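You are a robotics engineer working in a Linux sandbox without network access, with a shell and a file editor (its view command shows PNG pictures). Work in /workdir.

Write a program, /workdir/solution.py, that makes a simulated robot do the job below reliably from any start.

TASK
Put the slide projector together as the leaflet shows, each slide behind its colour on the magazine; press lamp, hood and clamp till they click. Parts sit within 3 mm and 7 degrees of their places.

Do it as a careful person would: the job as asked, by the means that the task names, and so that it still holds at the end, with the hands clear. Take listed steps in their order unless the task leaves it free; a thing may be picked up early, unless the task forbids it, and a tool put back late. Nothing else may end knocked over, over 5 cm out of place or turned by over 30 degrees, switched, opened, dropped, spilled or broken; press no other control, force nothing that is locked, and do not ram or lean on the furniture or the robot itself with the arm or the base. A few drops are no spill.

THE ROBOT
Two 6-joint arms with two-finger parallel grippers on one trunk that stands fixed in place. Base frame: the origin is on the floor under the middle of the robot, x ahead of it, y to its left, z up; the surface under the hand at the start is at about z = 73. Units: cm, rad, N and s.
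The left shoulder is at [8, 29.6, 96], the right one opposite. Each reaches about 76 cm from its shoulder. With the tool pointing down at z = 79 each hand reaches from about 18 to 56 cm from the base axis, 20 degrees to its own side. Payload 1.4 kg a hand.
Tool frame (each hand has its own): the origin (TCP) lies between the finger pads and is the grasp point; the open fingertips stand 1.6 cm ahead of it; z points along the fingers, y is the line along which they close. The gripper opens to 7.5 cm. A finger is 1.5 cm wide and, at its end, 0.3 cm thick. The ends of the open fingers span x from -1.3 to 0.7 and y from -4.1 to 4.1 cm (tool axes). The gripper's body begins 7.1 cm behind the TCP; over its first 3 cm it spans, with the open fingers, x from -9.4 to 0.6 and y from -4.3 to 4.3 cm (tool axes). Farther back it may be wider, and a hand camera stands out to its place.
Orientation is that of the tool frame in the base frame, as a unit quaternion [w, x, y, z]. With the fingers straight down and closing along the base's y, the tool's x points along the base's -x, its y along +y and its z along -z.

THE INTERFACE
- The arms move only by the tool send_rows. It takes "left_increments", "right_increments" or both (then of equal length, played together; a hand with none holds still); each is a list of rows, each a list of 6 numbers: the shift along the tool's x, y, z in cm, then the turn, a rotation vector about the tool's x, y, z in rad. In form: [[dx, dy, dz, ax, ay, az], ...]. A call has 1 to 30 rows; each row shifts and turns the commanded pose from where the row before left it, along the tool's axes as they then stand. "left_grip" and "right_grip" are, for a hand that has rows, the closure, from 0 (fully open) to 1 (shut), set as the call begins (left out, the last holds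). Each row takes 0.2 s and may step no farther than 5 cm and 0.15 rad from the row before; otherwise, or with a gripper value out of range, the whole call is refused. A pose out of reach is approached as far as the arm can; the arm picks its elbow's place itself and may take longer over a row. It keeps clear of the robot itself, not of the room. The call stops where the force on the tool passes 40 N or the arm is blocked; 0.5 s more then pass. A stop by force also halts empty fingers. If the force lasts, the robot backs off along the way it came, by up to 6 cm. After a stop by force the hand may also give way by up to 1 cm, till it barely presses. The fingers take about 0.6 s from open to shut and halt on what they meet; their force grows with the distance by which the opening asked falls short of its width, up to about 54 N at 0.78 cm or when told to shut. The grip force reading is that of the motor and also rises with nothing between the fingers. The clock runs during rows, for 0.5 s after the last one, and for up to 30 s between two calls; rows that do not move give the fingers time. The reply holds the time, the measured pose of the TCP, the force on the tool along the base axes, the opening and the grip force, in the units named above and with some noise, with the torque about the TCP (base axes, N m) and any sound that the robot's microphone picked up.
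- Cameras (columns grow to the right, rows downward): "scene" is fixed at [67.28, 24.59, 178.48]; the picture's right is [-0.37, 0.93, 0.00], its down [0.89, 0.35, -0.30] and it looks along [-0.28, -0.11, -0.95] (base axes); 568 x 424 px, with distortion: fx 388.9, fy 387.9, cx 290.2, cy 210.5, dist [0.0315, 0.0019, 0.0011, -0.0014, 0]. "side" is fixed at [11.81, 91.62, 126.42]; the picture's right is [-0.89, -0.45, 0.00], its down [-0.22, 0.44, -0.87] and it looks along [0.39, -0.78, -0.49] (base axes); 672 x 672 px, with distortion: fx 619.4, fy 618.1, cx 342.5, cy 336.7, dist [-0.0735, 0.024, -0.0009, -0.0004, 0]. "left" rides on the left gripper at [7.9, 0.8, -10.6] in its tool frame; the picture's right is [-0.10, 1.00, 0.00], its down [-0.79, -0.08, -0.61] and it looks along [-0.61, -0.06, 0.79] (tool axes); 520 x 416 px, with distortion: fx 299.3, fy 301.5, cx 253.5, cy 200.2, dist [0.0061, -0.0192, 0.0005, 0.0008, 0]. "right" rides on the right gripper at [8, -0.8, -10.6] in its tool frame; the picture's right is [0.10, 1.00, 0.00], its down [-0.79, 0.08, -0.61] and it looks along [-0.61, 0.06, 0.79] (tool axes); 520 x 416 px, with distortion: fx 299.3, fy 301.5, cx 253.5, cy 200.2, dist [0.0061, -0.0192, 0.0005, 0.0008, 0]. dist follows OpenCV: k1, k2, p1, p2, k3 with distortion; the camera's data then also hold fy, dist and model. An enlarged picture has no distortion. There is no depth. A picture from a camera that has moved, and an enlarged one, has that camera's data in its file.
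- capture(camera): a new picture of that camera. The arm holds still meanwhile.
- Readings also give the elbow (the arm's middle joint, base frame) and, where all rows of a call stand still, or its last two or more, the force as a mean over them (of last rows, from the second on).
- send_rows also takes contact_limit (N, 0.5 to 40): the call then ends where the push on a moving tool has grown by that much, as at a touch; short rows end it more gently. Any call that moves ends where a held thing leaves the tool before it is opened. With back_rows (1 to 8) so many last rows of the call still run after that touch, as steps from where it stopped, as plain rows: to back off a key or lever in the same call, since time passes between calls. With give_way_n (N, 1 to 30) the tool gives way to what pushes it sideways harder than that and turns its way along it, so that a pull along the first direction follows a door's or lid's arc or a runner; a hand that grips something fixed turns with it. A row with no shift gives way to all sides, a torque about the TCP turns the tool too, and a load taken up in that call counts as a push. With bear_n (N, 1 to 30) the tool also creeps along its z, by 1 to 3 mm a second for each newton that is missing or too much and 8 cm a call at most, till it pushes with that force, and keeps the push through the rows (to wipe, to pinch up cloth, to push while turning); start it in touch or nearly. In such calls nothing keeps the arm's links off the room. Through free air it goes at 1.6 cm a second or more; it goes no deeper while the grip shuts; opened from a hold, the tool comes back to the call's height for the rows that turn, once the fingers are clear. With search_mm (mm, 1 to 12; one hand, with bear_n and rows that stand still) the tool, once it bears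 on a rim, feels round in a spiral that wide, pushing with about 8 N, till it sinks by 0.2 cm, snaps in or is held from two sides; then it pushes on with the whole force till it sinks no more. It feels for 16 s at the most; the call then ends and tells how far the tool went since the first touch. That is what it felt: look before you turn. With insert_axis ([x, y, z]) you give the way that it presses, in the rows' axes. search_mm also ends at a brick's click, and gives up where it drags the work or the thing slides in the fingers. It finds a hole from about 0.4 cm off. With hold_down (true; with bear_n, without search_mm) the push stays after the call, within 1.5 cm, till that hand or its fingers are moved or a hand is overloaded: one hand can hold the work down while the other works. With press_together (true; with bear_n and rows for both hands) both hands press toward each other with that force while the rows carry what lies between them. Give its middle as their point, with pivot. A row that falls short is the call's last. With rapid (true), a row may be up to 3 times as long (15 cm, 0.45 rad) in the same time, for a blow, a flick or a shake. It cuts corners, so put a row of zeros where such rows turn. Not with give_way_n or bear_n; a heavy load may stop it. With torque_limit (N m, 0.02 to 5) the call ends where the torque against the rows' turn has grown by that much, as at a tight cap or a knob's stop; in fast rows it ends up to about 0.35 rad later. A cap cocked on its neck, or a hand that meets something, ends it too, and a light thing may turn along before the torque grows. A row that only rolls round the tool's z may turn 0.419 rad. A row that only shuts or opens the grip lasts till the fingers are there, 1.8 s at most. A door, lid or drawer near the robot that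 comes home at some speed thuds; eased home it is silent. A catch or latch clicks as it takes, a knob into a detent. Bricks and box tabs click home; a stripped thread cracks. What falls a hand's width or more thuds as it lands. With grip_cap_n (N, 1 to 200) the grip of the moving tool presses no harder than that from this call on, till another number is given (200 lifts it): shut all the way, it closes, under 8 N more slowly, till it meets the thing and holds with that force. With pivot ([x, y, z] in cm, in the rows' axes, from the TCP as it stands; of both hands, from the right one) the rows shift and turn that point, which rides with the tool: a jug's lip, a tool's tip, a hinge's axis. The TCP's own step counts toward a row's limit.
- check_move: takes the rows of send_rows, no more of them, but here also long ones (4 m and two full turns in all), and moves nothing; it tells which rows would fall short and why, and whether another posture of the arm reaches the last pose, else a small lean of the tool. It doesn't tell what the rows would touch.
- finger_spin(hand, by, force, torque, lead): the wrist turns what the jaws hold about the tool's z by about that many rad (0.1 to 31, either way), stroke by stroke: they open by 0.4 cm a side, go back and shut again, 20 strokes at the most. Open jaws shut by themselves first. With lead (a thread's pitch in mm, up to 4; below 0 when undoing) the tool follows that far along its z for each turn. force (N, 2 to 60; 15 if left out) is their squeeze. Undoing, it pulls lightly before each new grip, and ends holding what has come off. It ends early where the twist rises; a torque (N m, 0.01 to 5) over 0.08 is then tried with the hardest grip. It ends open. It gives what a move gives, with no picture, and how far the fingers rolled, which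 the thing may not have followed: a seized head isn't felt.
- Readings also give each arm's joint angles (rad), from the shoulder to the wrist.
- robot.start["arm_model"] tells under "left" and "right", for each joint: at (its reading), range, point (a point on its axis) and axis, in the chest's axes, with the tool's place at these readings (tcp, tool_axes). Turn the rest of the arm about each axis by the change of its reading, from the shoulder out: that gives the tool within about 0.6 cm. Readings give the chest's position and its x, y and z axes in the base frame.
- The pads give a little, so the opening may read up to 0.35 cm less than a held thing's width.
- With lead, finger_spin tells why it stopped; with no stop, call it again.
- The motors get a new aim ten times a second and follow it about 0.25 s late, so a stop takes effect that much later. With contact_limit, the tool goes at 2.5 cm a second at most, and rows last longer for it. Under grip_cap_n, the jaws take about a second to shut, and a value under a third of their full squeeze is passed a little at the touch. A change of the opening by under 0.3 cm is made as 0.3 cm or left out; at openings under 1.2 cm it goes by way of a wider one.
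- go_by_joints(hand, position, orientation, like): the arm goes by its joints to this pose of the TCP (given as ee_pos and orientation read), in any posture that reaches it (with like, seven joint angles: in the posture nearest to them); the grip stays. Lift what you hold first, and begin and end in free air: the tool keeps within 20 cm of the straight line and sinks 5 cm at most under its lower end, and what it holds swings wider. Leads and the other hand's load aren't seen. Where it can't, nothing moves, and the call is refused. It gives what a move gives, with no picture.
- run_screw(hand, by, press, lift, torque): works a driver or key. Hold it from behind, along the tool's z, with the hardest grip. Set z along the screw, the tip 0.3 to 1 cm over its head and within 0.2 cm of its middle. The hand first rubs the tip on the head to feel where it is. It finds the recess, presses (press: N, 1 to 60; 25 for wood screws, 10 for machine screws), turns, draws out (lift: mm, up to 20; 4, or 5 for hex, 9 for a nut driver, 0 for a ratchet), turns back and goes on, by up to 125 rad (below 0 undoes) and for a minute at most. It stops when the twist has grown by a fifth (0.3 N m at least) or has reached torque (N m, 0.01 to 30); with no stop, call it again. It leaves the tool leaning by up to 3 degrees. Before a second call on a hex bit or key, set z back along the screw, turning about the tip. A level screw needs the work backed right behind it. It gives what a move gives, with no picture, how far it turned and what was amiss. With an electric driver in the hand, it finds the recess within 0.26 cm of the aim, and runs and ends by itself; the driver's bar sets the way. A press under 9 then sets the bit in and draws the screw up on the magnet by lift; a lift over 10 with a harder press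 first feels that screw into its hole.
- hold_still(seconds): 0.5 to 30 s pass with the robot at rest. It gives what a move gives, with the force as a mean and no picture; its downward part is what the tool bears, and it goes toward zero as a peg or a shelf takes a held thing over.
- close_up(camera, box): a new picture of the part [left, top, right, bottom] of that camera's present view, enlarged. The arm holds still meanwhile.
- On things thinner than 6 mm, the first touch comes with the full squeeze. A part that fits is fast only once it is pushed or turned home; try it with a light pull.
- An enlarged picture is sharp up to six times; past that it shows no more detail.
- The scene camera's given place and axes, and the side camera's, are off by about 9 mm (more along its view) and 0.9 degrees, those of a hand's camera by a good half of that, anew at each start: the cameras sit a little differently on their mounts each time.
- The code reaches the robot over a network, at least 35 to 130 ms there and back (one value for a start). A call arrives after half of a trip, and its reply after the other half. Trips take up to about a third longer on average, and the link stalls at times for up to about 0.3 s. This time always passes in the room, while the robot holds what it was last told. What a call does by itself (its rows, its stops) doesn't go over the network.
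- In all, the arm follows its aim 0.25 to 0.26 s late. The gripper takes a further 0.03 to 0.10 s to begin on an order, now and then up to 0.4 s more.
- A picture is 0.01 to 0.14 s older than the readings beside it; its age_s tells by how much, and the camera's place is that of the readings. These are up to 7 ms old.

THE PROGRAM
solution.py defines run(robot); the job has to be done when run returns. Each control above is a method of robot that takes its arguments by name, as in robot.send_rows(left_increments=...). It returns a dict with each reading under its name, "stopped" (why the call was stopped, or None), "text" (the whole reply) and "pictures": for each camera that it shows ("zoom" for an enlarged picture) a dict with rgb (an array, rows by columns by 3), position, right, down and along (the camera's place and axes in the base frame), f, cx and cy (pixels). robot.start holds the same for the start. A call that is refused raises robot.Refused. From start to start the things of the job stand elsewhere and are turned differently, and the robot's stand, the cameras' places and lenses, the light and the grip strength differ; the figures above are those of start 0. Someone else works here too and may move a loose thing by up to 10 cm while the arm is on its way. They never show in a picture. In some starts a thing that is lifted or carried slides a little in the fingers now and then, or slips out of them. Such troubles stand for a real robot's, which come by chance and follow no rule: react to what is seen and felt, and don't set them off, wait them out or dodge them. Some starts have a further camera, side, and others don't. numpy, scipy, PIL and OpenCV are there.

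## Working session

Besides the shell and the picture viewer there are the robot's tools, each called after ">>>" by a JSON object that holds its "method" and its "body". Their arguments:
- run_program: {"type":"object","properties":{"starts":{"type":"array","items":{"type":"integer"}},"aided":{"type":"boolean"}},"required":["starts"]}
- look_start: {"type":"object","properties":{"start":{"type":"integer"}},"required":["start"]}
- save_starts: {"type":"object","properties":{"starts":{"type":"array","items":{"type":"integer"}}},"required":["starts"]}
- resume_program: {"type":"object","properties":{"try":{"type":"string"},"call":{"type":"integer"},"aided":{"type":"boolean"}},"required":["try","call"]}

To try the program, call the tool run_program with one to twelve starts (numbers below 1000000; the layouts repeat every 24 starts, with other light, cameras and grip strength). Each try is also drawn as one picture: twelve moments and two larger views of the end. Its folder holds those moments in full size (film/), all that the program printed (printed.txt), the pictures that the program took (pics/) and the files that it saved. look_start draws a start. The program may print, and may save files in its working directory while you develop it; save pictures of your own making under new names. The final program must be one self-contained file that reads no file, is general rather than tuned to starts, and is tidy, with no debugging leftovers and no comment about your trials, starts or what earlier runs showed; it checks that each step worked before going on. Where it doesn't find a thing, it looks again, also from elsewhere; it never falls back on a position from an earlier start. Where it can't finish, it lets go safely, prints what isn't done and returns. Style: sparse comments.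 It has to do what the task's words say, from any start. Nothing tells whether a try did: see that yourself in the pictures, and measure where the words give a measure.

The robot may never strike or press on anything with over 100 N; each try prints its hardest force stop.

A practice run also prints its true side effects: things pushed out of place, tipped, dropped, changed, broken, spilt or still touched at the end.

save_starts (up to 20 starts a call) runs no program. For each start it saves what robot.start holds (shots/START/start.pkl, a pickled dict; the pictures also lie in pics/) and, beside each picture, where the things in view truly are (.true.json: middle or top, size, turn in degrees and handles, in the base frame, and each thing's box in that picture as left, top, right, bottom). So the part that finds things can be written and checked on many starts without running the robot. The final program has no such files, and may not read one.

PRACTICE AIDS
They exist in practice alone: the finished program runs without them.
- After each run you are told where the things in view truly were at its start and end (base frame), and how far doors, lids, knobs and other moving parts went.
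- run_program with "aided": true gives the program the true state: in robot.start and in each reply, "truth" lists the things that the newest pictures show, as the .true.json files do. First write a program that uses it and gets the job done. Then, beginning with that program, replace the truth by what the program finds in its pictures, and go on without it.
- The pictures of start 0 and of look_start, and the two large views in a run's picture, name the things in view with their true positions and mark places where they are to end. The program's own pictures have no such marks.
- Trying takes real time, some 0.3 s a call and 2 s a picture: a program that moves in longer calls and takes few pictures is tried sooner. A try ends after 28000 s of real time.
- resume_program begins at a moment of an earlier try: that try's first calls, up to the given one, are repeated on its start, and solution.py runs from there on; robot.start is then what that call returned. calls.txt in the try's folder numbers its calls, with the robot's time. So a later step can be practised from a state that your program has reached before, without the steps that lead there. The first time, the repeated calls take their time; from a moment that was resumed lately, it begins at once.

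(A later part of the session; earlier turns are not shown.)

>>> {"method": "run_program", "body": {"starts": [51,61,62,63,64,65,66,67,68,69,70,71]}}

```text
start 51: the program ran to its end; ended at 1412 s after 624 calls; force stops 0; side effects: none; picture: runs/023_start51/film.png
truly, at the start (base frame, cm): slide projector middle [49.5, 11.0, 77.8], turned -90.0 degrees; lamp mirror middle [37.1, 47.4, 76.3], turned -87.0 degrees; condenser middle [42.5, 48.4, 76.3], turned 23.0 degrees; heat filter middle [37.9, 32.4, 76.3], turned -87.0 degrees; condenser middle [39.0, 39.0, 76.3], turned -171.0 degrees; projection lens middle [59.1, -5.0, 75.2], turned -179.0 degrees; slide magazine middle [49.2, -18.1, 75.1], turned -88.0 degrees; green slide middle [39.2, -18.1, 76.3], turned -88.0 degrees; red slide middle [38.9, -9.1, 76.3], turned -88.0 degrees; white slide middle [39.5, -27.1, 76.3], turned -88.0 degrees; blue slide middle [39.3, -21.1, 76.3], turned -88.0 degrees; yellow slide middle [39.1, -15.1, 76.3], turned -88.0 degrees; purple slide middle [39.4, -24.1, 76.3], turned -88.0 degrees; orange slide middle [39.0, -12.1, 76.3], turned -88.0 degrees; projector lamp middle [47.3, 30.3, 74.9], turned 3.0 degrees; lamp hood middle [58.8, 42.2, 78.1], turned 81.0 degrees
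truly, at the end (base frame, cm): slide projector middle [39.0, 8.7, 77.8], turned -95.0 degrees; lamp mirror middle [43.9, 19.3, 79.3], turned -95.0 degrees; condenser middle [43.5, 13.3, 79.3], turned 85.0 degrees; heat filter middle [43.2, 11.1, 79.3], turned -95.0 degrees; condenser middle [43.1, 8.9, 79.3], turned -95.0 degrees; projection lens middle [42.4, -0.6, 79.3], turned -95.0 degrees; slide magazine middle [34.2, 7.3, 77.3], turned -95.0 degrees; green slide middle [34.6, 12.6, 78.9], turned -95.0 degrees; red slide middle [34.5, 11.1, 78.9], turned -95.0 degrees; white slide middle [34.4, 9.6, 78.9], turned -95.0 degrees; blue slide middle [34.2, 8.1, 78.9], turned -95.0 degrees; yellow slide middle [34.1, 6.6, 78.9], turned -95.0 degrees; purple slide middle [34.0, 5.1, 78.9], turned -95.0 degrees; orange slide middle [33.8, 3.6, 78.9], turned -95.0 degrees; projector lamp middle [43.7, 16.4, 79.0], turned -155.0 degrees; lamp hood middle [43.5, 14.1, 80.3], turned -95.0 degrees
the clamp slipped out of the fingers
found clamp[ 66.1 -20.5  74. ] missing []
The projector is put together.
cpu 118 calls 624

start 61: the simulator could not run this start; take another

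start 62: the simulator could not run this start; take another

start 63: the program ran to its end; ended at 1741 s after 725 calls; force stops 0; side effects: none; picture: runs/023_start63/film.png
truly, at the start (base frame, cm): slide projector middle [44.5, 6.0, 77.8], turned -90.0 degrees; lamp mirror middle [34.0, 40.2, 76.3], turned -88.0 degrees; condenser middle [47.5, 34.8, 76.3], turned -9.0 degrees; heat filter middle [34.6, 25.2, 76.3], turned -88.0 degrees; condenser middle [42.4, 39.4, 76.3], turned -147.0 degrees; projection lens middle [53.5, -11.8, 75.7], turned -37.0 degrees; slide magazine middle [44.0, -23.3, 75.1], turned -90.0 degrees; green slide middle [34.0, -23.0, 76.3], turned -90.0 degrees; red slide middle [34.0, -14.0, 76.3], turned -90.0 degrees; white slide middle [34.0, -32.0, 76.3], turned -90.0 degrees; blue slide middle [34.0, -26.0, 76.3], turned -90.0 degrees; yellow slide middle [34.0, -20.0, 76.3], turned -90.0 degrees; purple slide middle [34.0, -29.0, 76.3], turned -90.0 degrees; orange slide middle [34.0, -17.0, 76.3], turned -90.0 degrees; projector lamp middle [40.8, 25.7, 74.9], turned 81.0 degrees; lamp hood middle [62.2, 36.2, 77.9], turned 41.0 degrees
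truly, at the end (base frame, cm): slide projector middle [44.5, 6.0, 77.8], turned -90.0 degrees; lamp mirror middle [48.5, 17.0, 79.3], turned -90.0 degrees; condenser middle [48.5, 6.6, 79.3], turned -90.0 degrees; heat filter middle [48.5, 8.8, 79.3], turned -90.0 degrees; condenser middle [48.5, 11.0, 79.3], turned -90.0 degrees; projection lens middle [48.6, -3.0, 79.3], turned -90.0 degrees; slide magazine middle [39.7, 4.3, 77.3], turned -90.0 degrees; green slide middle [39.7, 9.6, 78.9], turned -90.0 degrees; red slide middle [39.7, 8.0, 78.9], turned -90.0 degrees; white slide middle [39.7, 6.5, 78.9], turned -90.0 degrees; blue slide middle [39.7, 5.1, 78.9], turned -90.0 degrees; yellow slide middle [39.7, 3.6, 78.9], turned -90.0 degrees; purple slide middle [39.7, 2.0, 78.9], turned -90.0 degrees; orange slide middle [39.6, 0.5, 78.9], turned -90.0 degrees; projector lamp middle [48.5, 14.1, 79.0], turned 100.0 degrees; lamp hood middle [48.5, 11.8, 80.3], turned -90.0 degrees
the red does not go in
the red does not go in
The projector is put together.
cpu 111 calls 725

start 64: the program ran to its end; ended at 1441 s after 651 calls; force stops 0; side effects: none; picture: runs/023_start64/film.png
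truly, at the start (base frame, cm): slide projector middle [49.9, -0.3, 77.8], turned -92.0 degrees; lamp mirror middle [39.0, 37.5, 76.3], turned -90.0 degrees; condenser middle [50.3, 35.6, 76.3], turned 5.0 degrees; heat filter middle [39.0, 22.5, 76.3], turned -90.0 degrees; condenser middle [44.1, 44.6, 73.7], turned -161.0 degrees; projection lens middle [59.4, -25.1, 76.3], turned -93.0 degrees; slide magazine middle [49.2, -28.8, 75.1], turned -93.0 degrees; green slide middle [39.3, -27.9, 76.3], turned -93.0 degrees; red slide middle [39.8, -18.9, 76.3], turned -93.0 degrees; white slide middle [38.7, -36.9, 76.3], turned -93.0 degrees; blue slide middle [39.1, -30.9, 76.3], turned -93.0 degrees; yellow slide middle [39.4, -24.9, 76.3], turned -93.0 degrees; purple slide middle [38.9, -33.9, 76.3], turned -93.0 degrees; orange slide middle [39.6, -21.9, 76.3], turned -93.0 degrees; projector lamp middle [57.9, 15.3, 74.1], turned 127.0 degrees; lamp hood middle [65.5, 31.5, 78.0], turned -98.0 degrees
truly, at the end (base frame, cm): slide projector middle [44.7, 0.0, 77.8], turned -92.0 degrees; lamp mirror middle [49.2, 10.8, 79.3], turned -92.0 degrees; condenser middle [49.0, 4.8, 79.3], turned 88.0 degrees; heat filter middle [48.8, 2.6, 79.3], turned -92.0 degrees; condenser middle [48.7, 0.4, 79.3], turned -92.0 degrees; projection lens middle [48.5, -9.2, 79.3], turned -92.0 degrees; slide magazine middle [39.9, -1.6, 77.3], turned -92.0 degrees; green slide middle [40.1, 3.7, 78.9], turned -92.0 degrees; red slide middle [40.0, 2.2, 78.9], turned -92.0 degrees; white slide middle [40.0, 0.7, 78.9], turned -92.0 degrees; blue slide middle [39.9, -0.8, 78.9], turned -92.0 degrees; yellow slide middle [39.8, -2.3, 78.9], turned -92.0 degrees; purple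 slide middle [39.8, -3.8, 78.9], turned -92.0 degrees; orange slide middle [39.8, -5.3, 78.9], turned -92.0 degrees; lamp hood middle [49.0, 5.6, 80.3], turned -92.0 degrees; lens clamp middle [48.4, -8.6, 80.2], turned -93.0 degrees
the fingers did not close on the hood
found missing []
the fingers did not close on the hood
found missing []
the fingers did not close on the hood
found missing []
The projector is put together.
cpu 109 calls 651

start 65: the program ran to its end; ended at 1324 s after 589 calls; force stops 0; side effects: none; picture: runs/023_start65/film.png
truly, at the start (base frame, cm): slide projector middle [53.3, 8.3, 77.8], turned -93.0 degrees; lamp mirror middle [37.8, 48.1, 76.3], turned -88.0 degrees; condenser middle [51.9, 49.9, 76.3], turned 55.0 degrees; heat filter middle [38.3, 33.1, 76.3], turned -88.0 degrees; condenser middle [53.6, 37.4, 76.3], turned 118.0 degrees; projection lens middle [59.0, -14.1, 76.3], turned -90.0 degrees; slide magazine middle [49.0, -18.3, 75.1], turned -90.0 degrees; green slide middle [39.0, -18.0, 76.3], turned -90.0 degrees; red slide middle [39.0, -9.0, 76.3], turned -90.0 degrees; white slide middle [39.0, -27.0, 76.3], turned -90.0 degrees; blue slide middle [39.0, -21.0, 76.3], turned -90.0 degrees; yellow slide middle [39.0, -15.0, 76.3], turned -90.0 degrees; purple slide middle [39.0, -24.0, 76.3], turned -90.0 degrees; orange slide middle [39.0, -12.0, 76.3], turned -90.0 degrees; projector lamp middle [35.5, 27.2, 74.1], turned -97.0 degrees; lamp hood middle [64.8, 43.2, 78.0], turned 9.0 degrees
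truly, at the end (base frame, cm): slide projector middle [47.5, 7.7, 77.8], turned -97.0 degrees; lamp mirror middle [52.9, 18.1, 79.3], turned -97.0 degrees; condenser middle [51.6, 7.7, 79.3], turned 83.0 degrees; heat filter middle [51.9, 9.9, 79.3], turned -98.0 degrees; condenser middle [52.2, 12.1, 79.3], turned 83.0 degrees; projection lens middle [50.3, -1.8, 79.3], turned -98.0 degrees; slide magazine middle [42.5, 6.5, 77.3], turned -97.0 degrees; green slide middle [43.2, 11.8, 78.9], turned -97.0 degrees; red slide middle [43.0, 10.3, 78.9], turned -97.0 degrees; white slide middle [42.8, 8.8, 78.9], turned -97.0 degrees; blue slide middle [42.7, 7.4, 78.9], turned -97.0 degrees; yellow slide middle [42.5, 5.8, 78.9], turned -97.0 degrees; purple slide middle [42.3, 4.3, 78.9], turned -97.0 degrees; orange slide middle [42.1, 2.9, 78.9], turned -97.0 degrees; projector lamp middle [52.5, 15.2, 79.0], turned 112.0 degrees; lamp hood middle [52.2, 12.9, 80.3], turned -97.0 degrees
the hood slipped out of the fingers
found hood[58.7 44.  78.2] missing []
The projector is put together.
cpu 106 calls 589

start 66: the program ran to its end; ended at 806 s after 424 calls; force stops 0; side effects: none; picture: runs/023_start66/film.png
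truly, at the start (base frame, cm): slide projector middle [54.3, 16.0, 77.8], turned -92.0 degrees; lamp mirror middle [45.3, 51.1, 76.3], turned -87.0 degrees; condenser middle [59.8, 40.7, 76.3], turned 156.0 degrees; heat filter middle [46.0, 36.1, 76.3], turned -87.0 degrees; condenser middle [55.2, 58.7, 73.7], turned -128.0 degrees; projection lens middle [67.2, -3.8, 76.0], turned 114.0 degrees; slide magazine middle [52.6, -11.9, 75.1], turned -96.0 degrees; green slide middle [42.7, -10.6, 76.3], turned -96.0 degrees; red slide middle [43.6, -1.7, 76.3], turned -96.0 degrees; white slide middle [41.8, -19.6, 76.3], turned -96.0 degrees; blue slide middle [42.4, -13.6, 76.3], turned -96.0 degrees; yellow slide middle [43.0, -7.6, 76.3], turned -96.0 degrees; purple slide middle [42.1, -16.6, 76.3], turned -96.0 degrees; orange slide middle [43.3, -4.6, 76.3], turned -96.0 degrees; projector lamp middle [52.1, 35.1, 74.9], turned -16.0 degrees; lamp hood middle [70.4, 46.1, 78.1], turned 103.0 degrees
truly, at the end (base frame, cm): slide projector middle [44.4, 14.4, 77.8], turned -99.0 degrees; lamp mirror middle [50.0, 24.6, 79.3], turned -99.0 degrees; condenser middle [49.2, 18.7, 79.3], turned 81.0 degrees; heat filter middle [48.8, 16.5, 79.3], turned -99.0 degrees; condenser middle [48.4, 14.3, 79.3], turned 81.0 degrees; projection lens middle [73.7, -0.8, 75.2], turned 96.0 degrees; slide magazine middle [52.6, -12.0, 75.1], turned -96.0 degrees; green slide middle [42.6, -10.8, 76.3], turned -96.0 degrees; red slide middle [43.5, -1.8, 76.3], turned -96.0 degrees; white slide middle [41.8, -19.8, 76.3], turned -95.0 degrees; blue slide middle [42.3, -13.8, 76.3], turned -95.0 degrees; yellow slide middle [42.9, -7.8, 76.3], turned -96.0 degrees;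 purple slide middle [42.1, -16.8, 76.3], turned -95.0 degrees; orange slide middle [43.2, -4.8, 76.3], turned -96.0 degrees; projector lamp middle [49.6, 21.8, 79.0], turned -152.0 degrees; lamp hood middle [71.0, 47.0, 78.2], turned 80.0 degrees
the fingers did not close on the hood
found lens[73.5 -1.3 75.2] missing []
the left arm was stopped: stopped in row 1 (left hand): the held thing left the tool; the commanded pose is now the measured one
found hood[71.2 46.6 77.5] missing []
there is no way to take the hood
found missing []
there is no way to take the hood
found missing []
the hood could not be fitted
Not done: hood, lens, clamp, magazine, red, orange, yellow, green, blue, purple, white
cpu 107 calls 424

start 67: the simulator could not run this start; take another

start 68: the program ran to its end; ended at 1592 s after 709 calls; force stops 0; side effects: none; picture: runs/023_start68/film.png
truly, at the start (base frame, cm): slide projector middle [54.2, 0.0, 77.8], turned 161.0 degrees; lamp mirror middle [44.0, 37.5, 76.3], turned -90.0 degrees; condenser middle [59.4, 41.7, 75.5], turned 93.0 degrees; heat filter middle [44.0, 22.5, 76.3], turned -90.0 degrees; condenser middle [51.7, 33.3, 76.3], turned -123.0 degrees; projection lens middle [63.9, -24.1, 76.3], turned -90.0 degrees; slide magazine middle [54.0, -28.3, 75.1], turned -90.0 degrees; green slide middle [44.0, -28.0, 76.3], turned -90.0 degrees; red slide middle [44.0, -19.0, 76.3], turned -90.0 degrees; white slide middle [44.0, -37.0, 76.3], turned -90.0 degrees; blue slide middle [44.0, -31.0, 76.3], turned -90.0 degrees; yellow slide middle [44.0, -25.0, 76.3], turned -90.0 degrees; purple slide middle [44.0, -34.0, 76.3], turned -90.0 degrees; orange slide middle [44.0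, -22.0, 76.3], turned -90.0 degrees; projector lamp middle [57.1, 15.9, 74.1], turned 150.0 degrees; lamp hood middle [64.3, 23.4, 78.1], turned -160.0 degrees
truly, at the end (base frame, cm): slide projector middle [51.5, -3.9, 77.8], turned 154.0 degrees; lamp mirror middle [59.6, -12.3, 79.3], turned 154.0 degrees; condenser middle [54.3, -9.6, 79.3], turned 154.0 degrees; heat filter middle [52.3, -8.7, 79.3], turned -26.0 degrees; condenser middle [50.3, -7.7, 79.3], turned 155.0 degrees; projection lens middle [41.8, -3.5, 79.3], turned 154.0 degrees; slide magazine middle [52.0, 1.3, 77.3], turned 154.0 degrees; green slide middle [56.7, -1.0, 78.9], turned -26.0 degrees; red slide middle [55.4, -0.4, 78.9], turned -26.0 degrees; white slide middle [54.0, 0.3, 78.9], turned -26.0 degrees; blue slide middle [52.7, 0.9, 78.9], turned -26.0 degrees; yellow slide middle [51.4, 1.6, 78.9], turned -26.0 degrees; purple slide middle [50.1, 2.2, 78.9], turned -26.0 degrees; orange slide middle [48.6, 3.0, 78.9], turned -26.0 degrees; projector lamp middle [57.0, -11.0, 79.0], turned 150.0 degrees; lamp hood middle [55.0, -10.0, 80.3], turned 154.0 degrees
no click lamp
no click lamp
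The projector is put together.
cpu 120 calls 709

start 69: the program ran to its end; ended at 1390 s after 622 calls; force stops 0; side effects: none; picture: runs/023_start69/film.png
truly, at the start (base frame, cm): slide projector middle [51.2, 1.1, 77.8], turned -97.0 degrees; lamp mirror middle [39.9, 38.4, 76.3], turned -94.0 degrees; condenser middle [46.2, 37.9, 76.3], turned -6.0 degrees; heat filter middle [38.8, 23.4, 76.3], turned -94.0 degrees; condenser middle [46.6, 27.6, 76.3], turned 137.0 degrees; projection lens middle [58.0, -23.7, 76.3], turned -90.0 degrees; slide magazine middle [48.1, -27.9, 75.1], turned -90.0 degrees; green slide middle [38.1, -27.7, 76.3], turned -90.0 degrees; red slide middle [38.1, -18.7, 76.3], turned -90.0 degrees; white slide middle [38.1, -36.7, 76.3], turned -90.0 degrees; blue slide middle [38.1, -30.7, 76.3], turned -90.0 degrees; yellow slide middle [38.1, -24.7, 76.3], turned -90.0 degrees; purple slide middle [38.1, -33.7, 76.3], turned -90.0 degrees; orange slide middle [38.1, -21.7, 76.3], turned -90.0 degrees; projector lamp middle [54.3, 23.9, 74.9], turned 124.0 degrees; lamp hood middle [62.0, 28.5, 78.1], turned -103.0 degrees
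truly, at the end (base frame, cm): slide projector middle [43.9, 1.2, 77.8], turned -97.0 degrees; lamp mirror middle [49.3, 11.6, 79.3], turned -97.0 degrees; condenser middle [48.0, 1.3, 79.3], turned -98.0 degrees; heat filter middle [48.3, 3.5, 79.3], turned -98.0 degrees; condenser middle [48.5, 5.7, 79.3], turned 83.0 degrees; projection lens middle [46.8, -8.2, 79.3], turned -97.0 degrees; slide magazine middle [38.9, 0.0, 77.3], turned -97.0 degrees; green slide middle [39.6, 5.3, 78.9], turned -96.0 degrees; red slide middle [39.4, 3.8, 78.9], turned -96.0 degrees; white slide middle [39.2, 2.3, 78.9], turned -96.0 degrees; blue slide middle [39.1, 0.8, 78.9], turned -96.0 degrees; yellow slide middle [38.9, -0.7, 78.9], turned -96.0 degrees; purple slide middle [38.7, -2.2, 78.9], turned -96.0 degrees; orange slide middle [38.5, -3.7, 78.9], turned -96.0 degrees; projector lamp middle [48.9, 8.7, 79.0], turned 169.0 degrees; lamp hood middle [48.6, 6.4, 80.3], turned -97.0 degrees
the magazine is not where it was
found magazine[ 43.9 -32.5  75.3] missing []
The projector is put together.
cpu 106 calls 622

start 70: the program ran to its end; ended at 1887 s after 932 calls; force stops 1, the hardest at 40 N; side effects: none; picture: runs/023_start70/film.png
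truly, at the start (base frame, cm): slide projector middle [62.5, 2.4, 77.8], turned -97.0 degrees; lamp mirror middle [49.0, 37.5, 76.3], turned -90.0 degrees; condenser middle [48.6, 43.6, 73.7], turned 6.0 degrees; heat filter middle [49.0, 22.5, 76.3], turned -90.0 degrees; condenser middle [61.1, 43.8, 73.8], turned 90.0 degrees; projection lens middle [77.8, -7.6, 75.2], turned 159.0 degrees; slide magazine middle [59.0, -28.3, 75.1], turned -90.0 degrees; green slide middle [49.0, -28.0, 76.3], turned -90.0 degrees; red slide middle [49.0, -19.0, 76.3], turned -90.0 degrees; white slide middle [49.0, -37.0, 76.3], turned -90.0 degrees; blue slide middle [49.0, -31.0, 76.3], turned -90.0 degrees; yellow slide middle [49.0, -25.0, 76.3], turned -90.0 degrees; purple slide middle [49.0, -34.0, 76.3], turned -90.0 degrees; orange slide middle [49.0, -22.0, 76.3], turned -90.0 degrees; projector lamp middle [51.6, 25.5, 74.9], turned 91.0 degrees; lamp hood middle [74.2, 30.6, 78.1], turned 42.0 degrees
truly, at the end (base frame, cm): slide projector middle [53.9, 2.2, 77.8], turned -100.0 degrees; lamp mirror middle [59.7, 12.4, 79.3], turned -100.0 degrees; condenser middle [57.9, 2.1, 79.3], turned -100.0 degrees; heat filter middle [58.3, 4.3, 79.3], turned -100.0 degrees; condenser middle [58.7, 6.5, 79.3], turned 80.0 degrees; projection lens middle [77.8, -7.6, 75.2], turned 159.0 degrees; slide magazine middle [59.0, -28.3, 75.1], turned -90.0 degrees; green slide middle [49.0, -28.0, 76.3], turned -90.0 degrees; red slide middle [49.0, -19.0, 76.3], turned -90.0 degrees; white slide middle [49.0, -37.0, 76.3], turned -90.0 degrees; blue slide middle [49.0, -31.0, 76.3], turned -90.0 degrees; yellow slide middle [49.0, -25.0, 76.3], turned -90.0 degrees;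 purple slide middle [49.0, -34.0, 76.3], turned -90.0 degrees; orange slide middle [49.0, -22.0, 76.3], turned -90.0 degrees; projector lamp middle [59.2, 9.5, 79.0], turned 164.0 degrees; lamp hood middle [74.2, 30.6, 78.1], turned 42.0 degrees
the projector is not where it was
found projector[54.3  1.8 77.8] missing []
no click lamp
no click lamp
no click lamp
no click lamp
no click lamp
no click lamp
the hood could not be fitted
Not done: hood, lens, clamp, magazine, red, orange, yellow, green, blue, purple, white
cpu 159 calls 932

start 71: the program ran to its end; ended at 708 s after 413 calls; force stops 0; side effects: none; picture: runs/023_start71/film.png
truly, at the start (base frame, cm): slide projector middle [55.0, 11.3, 77.8], turned -172.0 degrees; lamp mirror middle [44.7, 46.3, 76.3], turned -93.0 degrees; condenser middle [58.2, 37.1, 76.3], turned -164.0 degrees; heat filter middle [44.0, 31.3, 76.3], turned -93.0 degrees; condenser middle [54.0, 48.8, 76.3], turned 52.0 degrees; projection lens middle [64.2, -12.6, 76.3], turned -92.0 degrees; slide magazine middle [54.1, -16.4, 75.1], turned -92.0 degrees; green slide middle [44.1, -15.7, 76.3], turned -92.0 degrees; red slide middle [44.5, -6.7, 76.3], turned -92.0 degrees; white slide middle [43.8, -24.7, 76.3], turned -92.0 degrees; blue slide middle [44.0, -18.7, 76.3], turned -92.0 degrees; yellow slide middle [44.2, -12.7, 76.3], turned -92.0 degrees; purple slide middle [43.9, -21.7, 76.3], turned -92.0 degrees; orange slide middle [44.4, -9.7, 76.3], turned -92.0 degrees; projector lamp middle [54.1, 33.3, 76.8], turned -93.0 degrees; lamp hood middle [66.4, 38.0, 78.1], turned 93.0 degrees
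truly, at the end (base frame, cm): slide projector middle [50.3, 14.4, 77.8], turned -171.0 degrees; lamp mirror middle [61.8, 12.1, 79.3], turned -171.0 degrees; condenser middle [55.9, 11.2, 79.3], turned -171.0 degrees; heat filter middle [53.7, 10.8, 79.3], turned -171.0 degrees; condenser middle [51.5, 10.5, 79.3], turned 9.0 degrees; projection lens middle [64.2, -12.6, 76.3], turned -92.0 degrees; slide magazine middle [54.1, -16.4, 75.1], turned -92.0 degrees; green slide middle [44.1, -15.7, 76.3], turned -92.0 degrees; red slide middle [44.5, -6.7, 76.3], turned -92.0 degrees; white slide middle [43.8, -24.7, 76.3], turned -92.0 degrees; blue slide middle [44.0, -18.7, 76.3], turned -92.0 degrees; yellow slide middle [44.2, -12.7, 76.3], turned -92.0 degrees; purple slide middle [43.9, -21.7, 76.3], turned -92.0 degrees; orange slide middle [44.4, -9.7, 76.3], turned -92.0 degrees; projector lamp middle [58.9, 11.7, 79.0], turned -171.0 degrees; lamp hood middle [57.8, 43.6, 78.1], turned -160.0 degrees
the projector is not where it was
found missing []
the projector is not where it was
found missing []
the projector is not where it was
found missing []
the projector is not where it was
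found missing []
the hood could not be fitted
Not done: hood, lens, clamp, magazine, red, orange, yellow, green, blue, purple, white
cpu 93 calls 413
```

```bash
cd /workdir
cat brief.sh tr.sh; cat src/debug.py; ./tr.sh 023_start70 'hood' 60 220
```

```text
#!/bin/bash
# brief.sh RUN [from-regex]
awk "/${2:-.}/{f=1} f" runs/$1/trace.txt | grep -v '^    ' | grep -v '^  \(approach\|close_on\|set_in\|post_w\|open_and\|\*\|press\|in_seat False \[ *[0-9][0-9]\|stock\)' | awk '{k=$1 $2 $3; if (k!=p) print; p=k}' | cut -c1-170
#!/bin/bash
# tr.sh RUN 'from-regex' lines [width] : detailed trace from a line on
awk "/$2/{f=1} f" runs/$1/trace.txt | head -$3 | cut -c1-${4:-200}


# ---- development only ----
import pickle, time, traceback
np.set_printoptions(precision=2, suppress=True, linewidth=200)

_print, OUT, TAIL = print, open('trace.txt', 'w'), []
def print(*a, **k):
    _print(*a, **k, file=OUT, flush=True)
    text = ' '.join(map(str, a))
    if not text.startswith(' ') and text: TAIL.append(text[-200:].replace('\n', ' | '))

class Logged:
    def __init__(self, robot):
        self.robot, self.start, self.Refused, self.n, self.last = robot, robot.start, robot.Refused, 0, robot.start
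        self.add('start', {}, robot.start)
    def add(self, name, args, r):
        d = {k: v for k, v in r.items() if k != 'pictures'}
        d['pictures'] = {c: {k: v for k, v in p.items() if k != 'rgb'} for c, p in r.get('pictures', {}).items()}
        if not REPLAY:
            with open('log.pkl', 'ab') as f:
                pickle.dump((name, args, d), f)
    def __getattr__(self, name):
        def call(**k):
            self.n += 1
            r = getattr(self.robot, name)(**k)
            self.add(name, k, r); self.last = r if 'clock' in r else self.last
            if name == 'send_rows':
                h = 'left' if 'left_increments' in k else 'right'
                extra = [l[:230] for l in r['text'].split('\n') if not l.startswith(('left_', 'right_', 'clock', 'chest', 'left joints allow', 'right joints allow'))]
                print(f"    #{self.n} t={r['clock']} {h[0]} n={len(k[h + '_increments'])} {r[h + '_ee_pos']} F{r[h + '_wrist_force']} op={r[h + '_opening']}/{r[h + '_grasp_force']}", r['stopped'] or '', *extra)
            return r
        return call

def traced(cls, name, show, after=None):
    plain = getattr(cls, name)
    def wrapper(self, *a, **k):
        text = show(self, *a, **k)
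        if text: print(text)
        out = plain(self, *a, **k)
        if after: print(after(self, out, *a, **k))
        return out
    setattr(cls, name, wrapper)

_confirm = World.confirm
def confirm(self, view, camera, thing, suspect=False):
    before, rel = thing.local, inv(camera.pose) @ thing.pose
    r = _confirm(self, view, camera, thing, suspect)
    d = difference(inv(camera.pose) @ thing.pose, rel)
    print(f"{'  *' if suspect else '   '}{thing.name[:9]}{'' if r.good else '?' if r.fair else '!!'} {r.support:.2f}/{r.count}/c{r.cost:.0f} d={np.linalg.norm(d[:3]):.2f},{np.degrees(np.linalg.norm(d[3:])):.1f}", end='\n' if suspect else ';')
    return r
World.confirm = confirm
def note_view(self, view):
    if not REPLAY:
        with open('views.pkl', 'ab') as f:
            pickle.dump((LOG.n, view.pose, {n: t.pose for n, t in self.things.items()}, [(a.pose, a.opening) for a in self.arms]), f)
_observe = World.observe
def observe(self, view, camera, focus=None):
    print(f'    @{LOG.n} {camera.parent.side[0] if camera.parent else "top"}', end='')
    r = _observe(self, view, camera, focus)
    if not focus: print()
    note_view(self, view)
    return r
World.observe = observe
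_stock = World.take_stock
def take_stock(self, survey, fitted=()):
    before = {n: t.centre for n, t in self.things.items()}
    print(f'  stock @{LOG.n}')
    _stock(self, survey, fitted)
    note_view(self, survey.view)
    if not REPLAY: cv2.imwrite(f'stock{LOG.n}.jpg', survey.view.rgb[:, :, ::-1]); pickle.dump((survey.view.f, survey.view.c), open(f'stock{LOG.n}.pkl', 'wb'))
    news = [f'{n}{t.centre.round(1)}' for n, t in self.things.items() if before and (n not in before or np.linalg.norm(before[n] - t.centre) > 1)]
    print(('' if before else ' ') + 'found', *news, 'missing', [n for n in (*SEATS, *LABELS, 'projector', 'slide tray', 'optics tray', 'leaflet') if n not in self.things])
World.take_stock = take_stock
def shown(plan):
    def wrapper(world, thing, *a):
        t = time.process_time(); m = plan(world, thing, *a)
        tilt = lambda st: np.degrees(np.arccos(-st.tool(m.a, m.g)[0][2, 2])) if hasattr(st, 'best') and np.isfinite(m.cost) else 0
        k = m.first.best[m.a, m.g] if hasattr(m.first, 'best') else 0
        print(f"  {plan.__name__} {'LR'[m.a]} g={m.g} w={m.first.grasps.widths[m.g]:.2f} cost={m.cost:.2f} skew={np.degrees(m.first.skews[k]):.0f} tilts {tilt(m.first):.0f}>{tilt(m.second):.0f}", '' if not a or m.second is a[0] else f'via {m.second.poses[0][:3, 3]} up {m.second.poses[0][2, :3]}', f'{time.process_time() - t:.1f}s')
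        return m
    return wrapper
plan_pick, plan_place, plan_haul = map(shown, (plan_pick, plan_place, plan_haul))
for _n in ('approach', 'close_on', 'open_and_leave', 'post_witness', 'set_in', 'search', 'finish'):
    traced(Job, _n, lambda self, *a, _n=_n, **k: f'  {_n} (call {LOG.n})')
traced(Job, 'press', lambda self, *a: '  press', lambda self, out, t, c: f'  clicked {out}' if out else f'no click {t.name}')
traced(Job, 'in_seat', lambda self, *a: '', lambda self, out, t, p: f'  in_seat {out} {self.misfit(t)} {(inv(self.world[self.seats[t.name].holder].pose) @ t.pose)[:3, 3]}')
traced(Job, 'read_labels', lambda self: '  labels', lambda self, out: f'  labels {list(self.seats)[9:]}')
traced(Job, 'fit_part', lambda self, name: f' == {name} (call {LOG.n}, t={LOG.last["clock"]})')
_feel = Body.feel
def feel(self, arm, T):
    _feel(self, arm, T)
    if self.load(arm): print('    feel left', (arm.pose - T)[:3, 3])
Body.feel = feel
_bear = Body.bear
def bear(self, arm, T, force):
    _bear(self, arm, T, force)
    print('    bear', (arm.pose - T)[:3, 3])
Body.bear = bear

_run, REPLAY = run, False
def run(robot):
    global LOG
    LOG = Logged(robot)
    try:
        _run(LOG)
    except Exception:
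        print(traceback.format_exc())
    print(f'cpu {time.process_time():.0f} calls {LOG.n}')
    OUT.close()
    _print(*TAIL[:-3][:8], *TAIL[-3:], sep='\n')
    @17 l   optics tr 0.58/660/c1 d=0.51,0.6;   projector!! 0.02/195/c0 d=0.00,0.0;   hood 0.48/96/c2 d=0.56,0.8;   condenser!! 0.22/59/c6 d=0.00,0.0;   condenser 0.59/57/c2 d=0.04,5.1;   lamp 0.62/52/c0 d=0.02,0.9;
    #19 t=29.0 r n=25 [50.74, -4.14, 92.2] F[-3.8, -3.0, 0.0] op=7.49/0.0 
    @20 r   projector!! 0.38/900/c16 d=0.00,0.0;   optics tr 0.65/149/c2 d=2.80,3.5;   lens 0.72/132/c1 d=0.34,1.1;
    #21 t=32.2 r n=6 [51.99, -6.3, 92.19] F[1.9, 1.4, -0.3] op=7.49/0.1 
    @22 r   projector!! 0.12/900/c1 d=0.00,0.0;   optics tr 0.49/112/c1 d=0.38,0.4;   hood 0.66/132/c0 d=0.06,0.1;   lens 0.73/148/c1 d=0.12,0.3;
    #23 t=36.9 r n=16 [50.46, -17.44, 89.01] F[1.8, 1.0, -1.1] op=7.49/0.0 
    @24 r   slide tra 0.63/691/c1 d=0.66,0.7;   magazine 0.66/684/c2 d=0.09,1.0;
 == lamp (call 24, t=36.9)
  in_seat False [22.37 -4.17 90.54] [-21.94 -10.92   1.84]
  plan_haul L g=35 w=0.80 cost=1.22 skew=0 tilts 52>52 via [50.9  -0.07 73.  ] up [ 0. -0.  1.] 0.1s
  approach (call 24)
  plan_haul L g=35 w=0.80 cost=1.22 skew=0 tilts 52>52 via [50.9  -0.07 73.  ] up [ 0. -0.  1.] 0.0s
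    #25 t=43.5 r n=21 [14.03, -60.04, 100.87] F[0.3, -1.4, -0.1] op=7.49/0.0 
    #26 t=46.9 l n=12 [61.34, 0.05, 86.72] F[-2.6, 2.8, -0.1] op=3.99/0.1 
    #27 t=49.6 l n=9 [50.49, 7.51, 90.92] F[-0.3, -0.1, -1.1] op=7.49/0.0 
    @28 l   slide tra 0.65/133/c0 d=0.13,0.1;   optics tr 0.72/93/c0 d=0.02,0.0;   magazine 0.53/55/c0 d=0.01,0.0;   lens 0.57/51/c0 d=0.04,0.2;  *projector!! 0.10/900/c0 d=0.00,0.0
    #29 t=55.5 r n=21 [45.29, -13.11, 100.06] F[-0.4, -0.9, 0.4] op=7.49/0.1 
    @30 r   optics tr 0.61/119/c0 d=0.29,0.2;   hood 0.68/118/c1 d=0.08,0.1;   lens 0.71/116/c1 d=0.12,0.3;  *projector!! 0.10/900/c1 d=0.00,0.0
the projector is not where it was
    #31 t=62.1 l n=24 [13.63, 60.15, 101.07] F[0.5, 0.6, 0.2] op=7.49/0.1 
    #32 t=67.3 r n=21 [14.06, -59.92, 101.0] F[0.1, -0.4, 1.2] op=7.49/0.0 
  stock @40
  *slide tra 0.68/587/c0 d=0.02,0.0
  *optics tr 0.79/460/c0 d=0.03,0.0
  *projector 0.49/900/c6 d=8.60,2.4
found projector[54.3  1.8 77.8] missing []
  in_seat False [17.77 -4.16 90.57] [-23.11  -3.38   1.86]
  approach (call 40)
  plan_pick L g=680 w=2.20 cost=5.76 skew=0 tilts 32>30 via [47.3  17.93 74.1 ] up [-1.  0.  0.] 1.0s
    #41 t=77.8 l n=19 [48.38, 26.5, 86.59] F[0.1, -0.4, -0.4] op=3.99/0.1 
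    #42 t=80.9 l n=11 [48.41, 26.99, 83.32] F[-0.2, 0.5, -0.1] op=7.49/0.1 
    @43 l   optics tr 0.53/551/c1 d=0.22,0.4;   projector 0.78/42/c5 d=0.29,0.3;  *lamp 0.66/153/c1 d=0.03,0.4
  plan_pick L g=680 w=2.20 cost=5.50 skew=0 tilts 32>30 via [61.3  30.07 74.9 ] up [-1.  0.  0.] 0.7s
  close_on (call 43)
    #44 t=85.5 l n=11 [48.42, 26.39, 86.43] F[0.8, -0.4, -0.7] op=3.99/0.0 
    #45 t=90.3 l n=20 [48.89, 26.13, 78.31] F[0.7, -0.1, 0.5] op=3.1/0.0 
    @46 l   optics tr? 0.40/420/c0 d=0.00,0.0;   projector 0.54/149/c0 d=0.09,0.1;   hood? 0.48/58/c1 d=0.00,0.0;  *lamp 0.71/86/c2 d=0.17,2.0
    #47 t=96.2 l n=21 [49.66, 25.59, 75.74] F[0.7, -0.2, 0.5] op=3.1/0.1 
    #48 t=98.0 l n=2 [49.66, 25.6, 75.73] F[0.3, 0.5, 0.0] op=2.08/27.2 
    #49 t=99.4 l n=3 [49.62, 25.64, 77.82] F[2.1, 1.3, -1.4] op=2.08/27.1 
    #50 t=101.8 l n=8 [49.59, 25.72, 86.6] F[-1.5, 0.3, -1.8] op=2.08/26.9 
    @51 l   projector 0.45/410/c5 d=0.39,0.4;   hood 0.67/373/c2 d=0.28,0.5;   optics tr 0.73/199/c1 d=0.07,0.1;  *lamp 0.66/83/c1 d=0.12,0.6
  plan_place L g=0 w=2.08 cost=4.24 skew=0 tilts 0>30 via [57.52 40.95 74.9 ] up [-1.  0.  0.] 0.6s
  set_in (call 51)
    #52 t=107.7 l n=19 [56.33, 36.07, 87.05] F[-2.3, 0.6, -1.0] op=2.08/27.8 
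  post_witness (call 52)
    @53 l   optics tr 0.76/134/c1 d=0.29,0.3;   condenser 0.50/191/c2 d=0.23,1.1;   condenser!! 0.22/127/c10 d=0.00,0.0;  *lamp 0.66/80/c0 d=0.01,0.1
    #54 t=110.6 l n=7 [56.44, 36.18, 78.4] F[-0.8, -0.4, -0.8] op=2.08/27.0 
    #55 t=114.6 l n=16 [56.12, 36.33, 76.84] F[-1.5, 0.5, 0.0] op=2.08/27.3 
    @56 l   optics tr 0.61/222/c4 d=0.18,0.6;   condenser 0.59/89/c1 d=0.12,0.2;  *lamp 0.72/81/c1 d=0.04,0.1
    #57 t=118.3 l n=12 [56.48, 36.23, 75.97] F[1.8, -0.4, 1.1] op=2.08/27.7 
    feel left [0.21 0.02 0.41]
  open_and_leave (call 57)
    #58 t=119.3 l n=1 [56.47, 36.11, 76.06] F[-1.7, -0.8, 0.3] op=2.08/27.2 
    #59 t=120.7 l n=2 [56.64, 36.19, 76.13] F[-0.4, 0.5, 0.1] op=2.71/0.1 
    #60 t=124.6 l n=15 [56.67, 35.74, 78.0] F[0.6, -0.5, -0.8] op=2.71/0.0 
    #61 t=126.8 l n=7 [56.42, 34.93, 85.1] F[0.7, -0.3, -0.1] op=2.71/0.0 
  in_seat False [28.96 -4.04 90.16] [-39.24  -2.83   1.96]
  approach (call 61)
  plan_pick L g=234 w=2.20 cost=1.45 skew=0 tilts 23>67  0.2s
```

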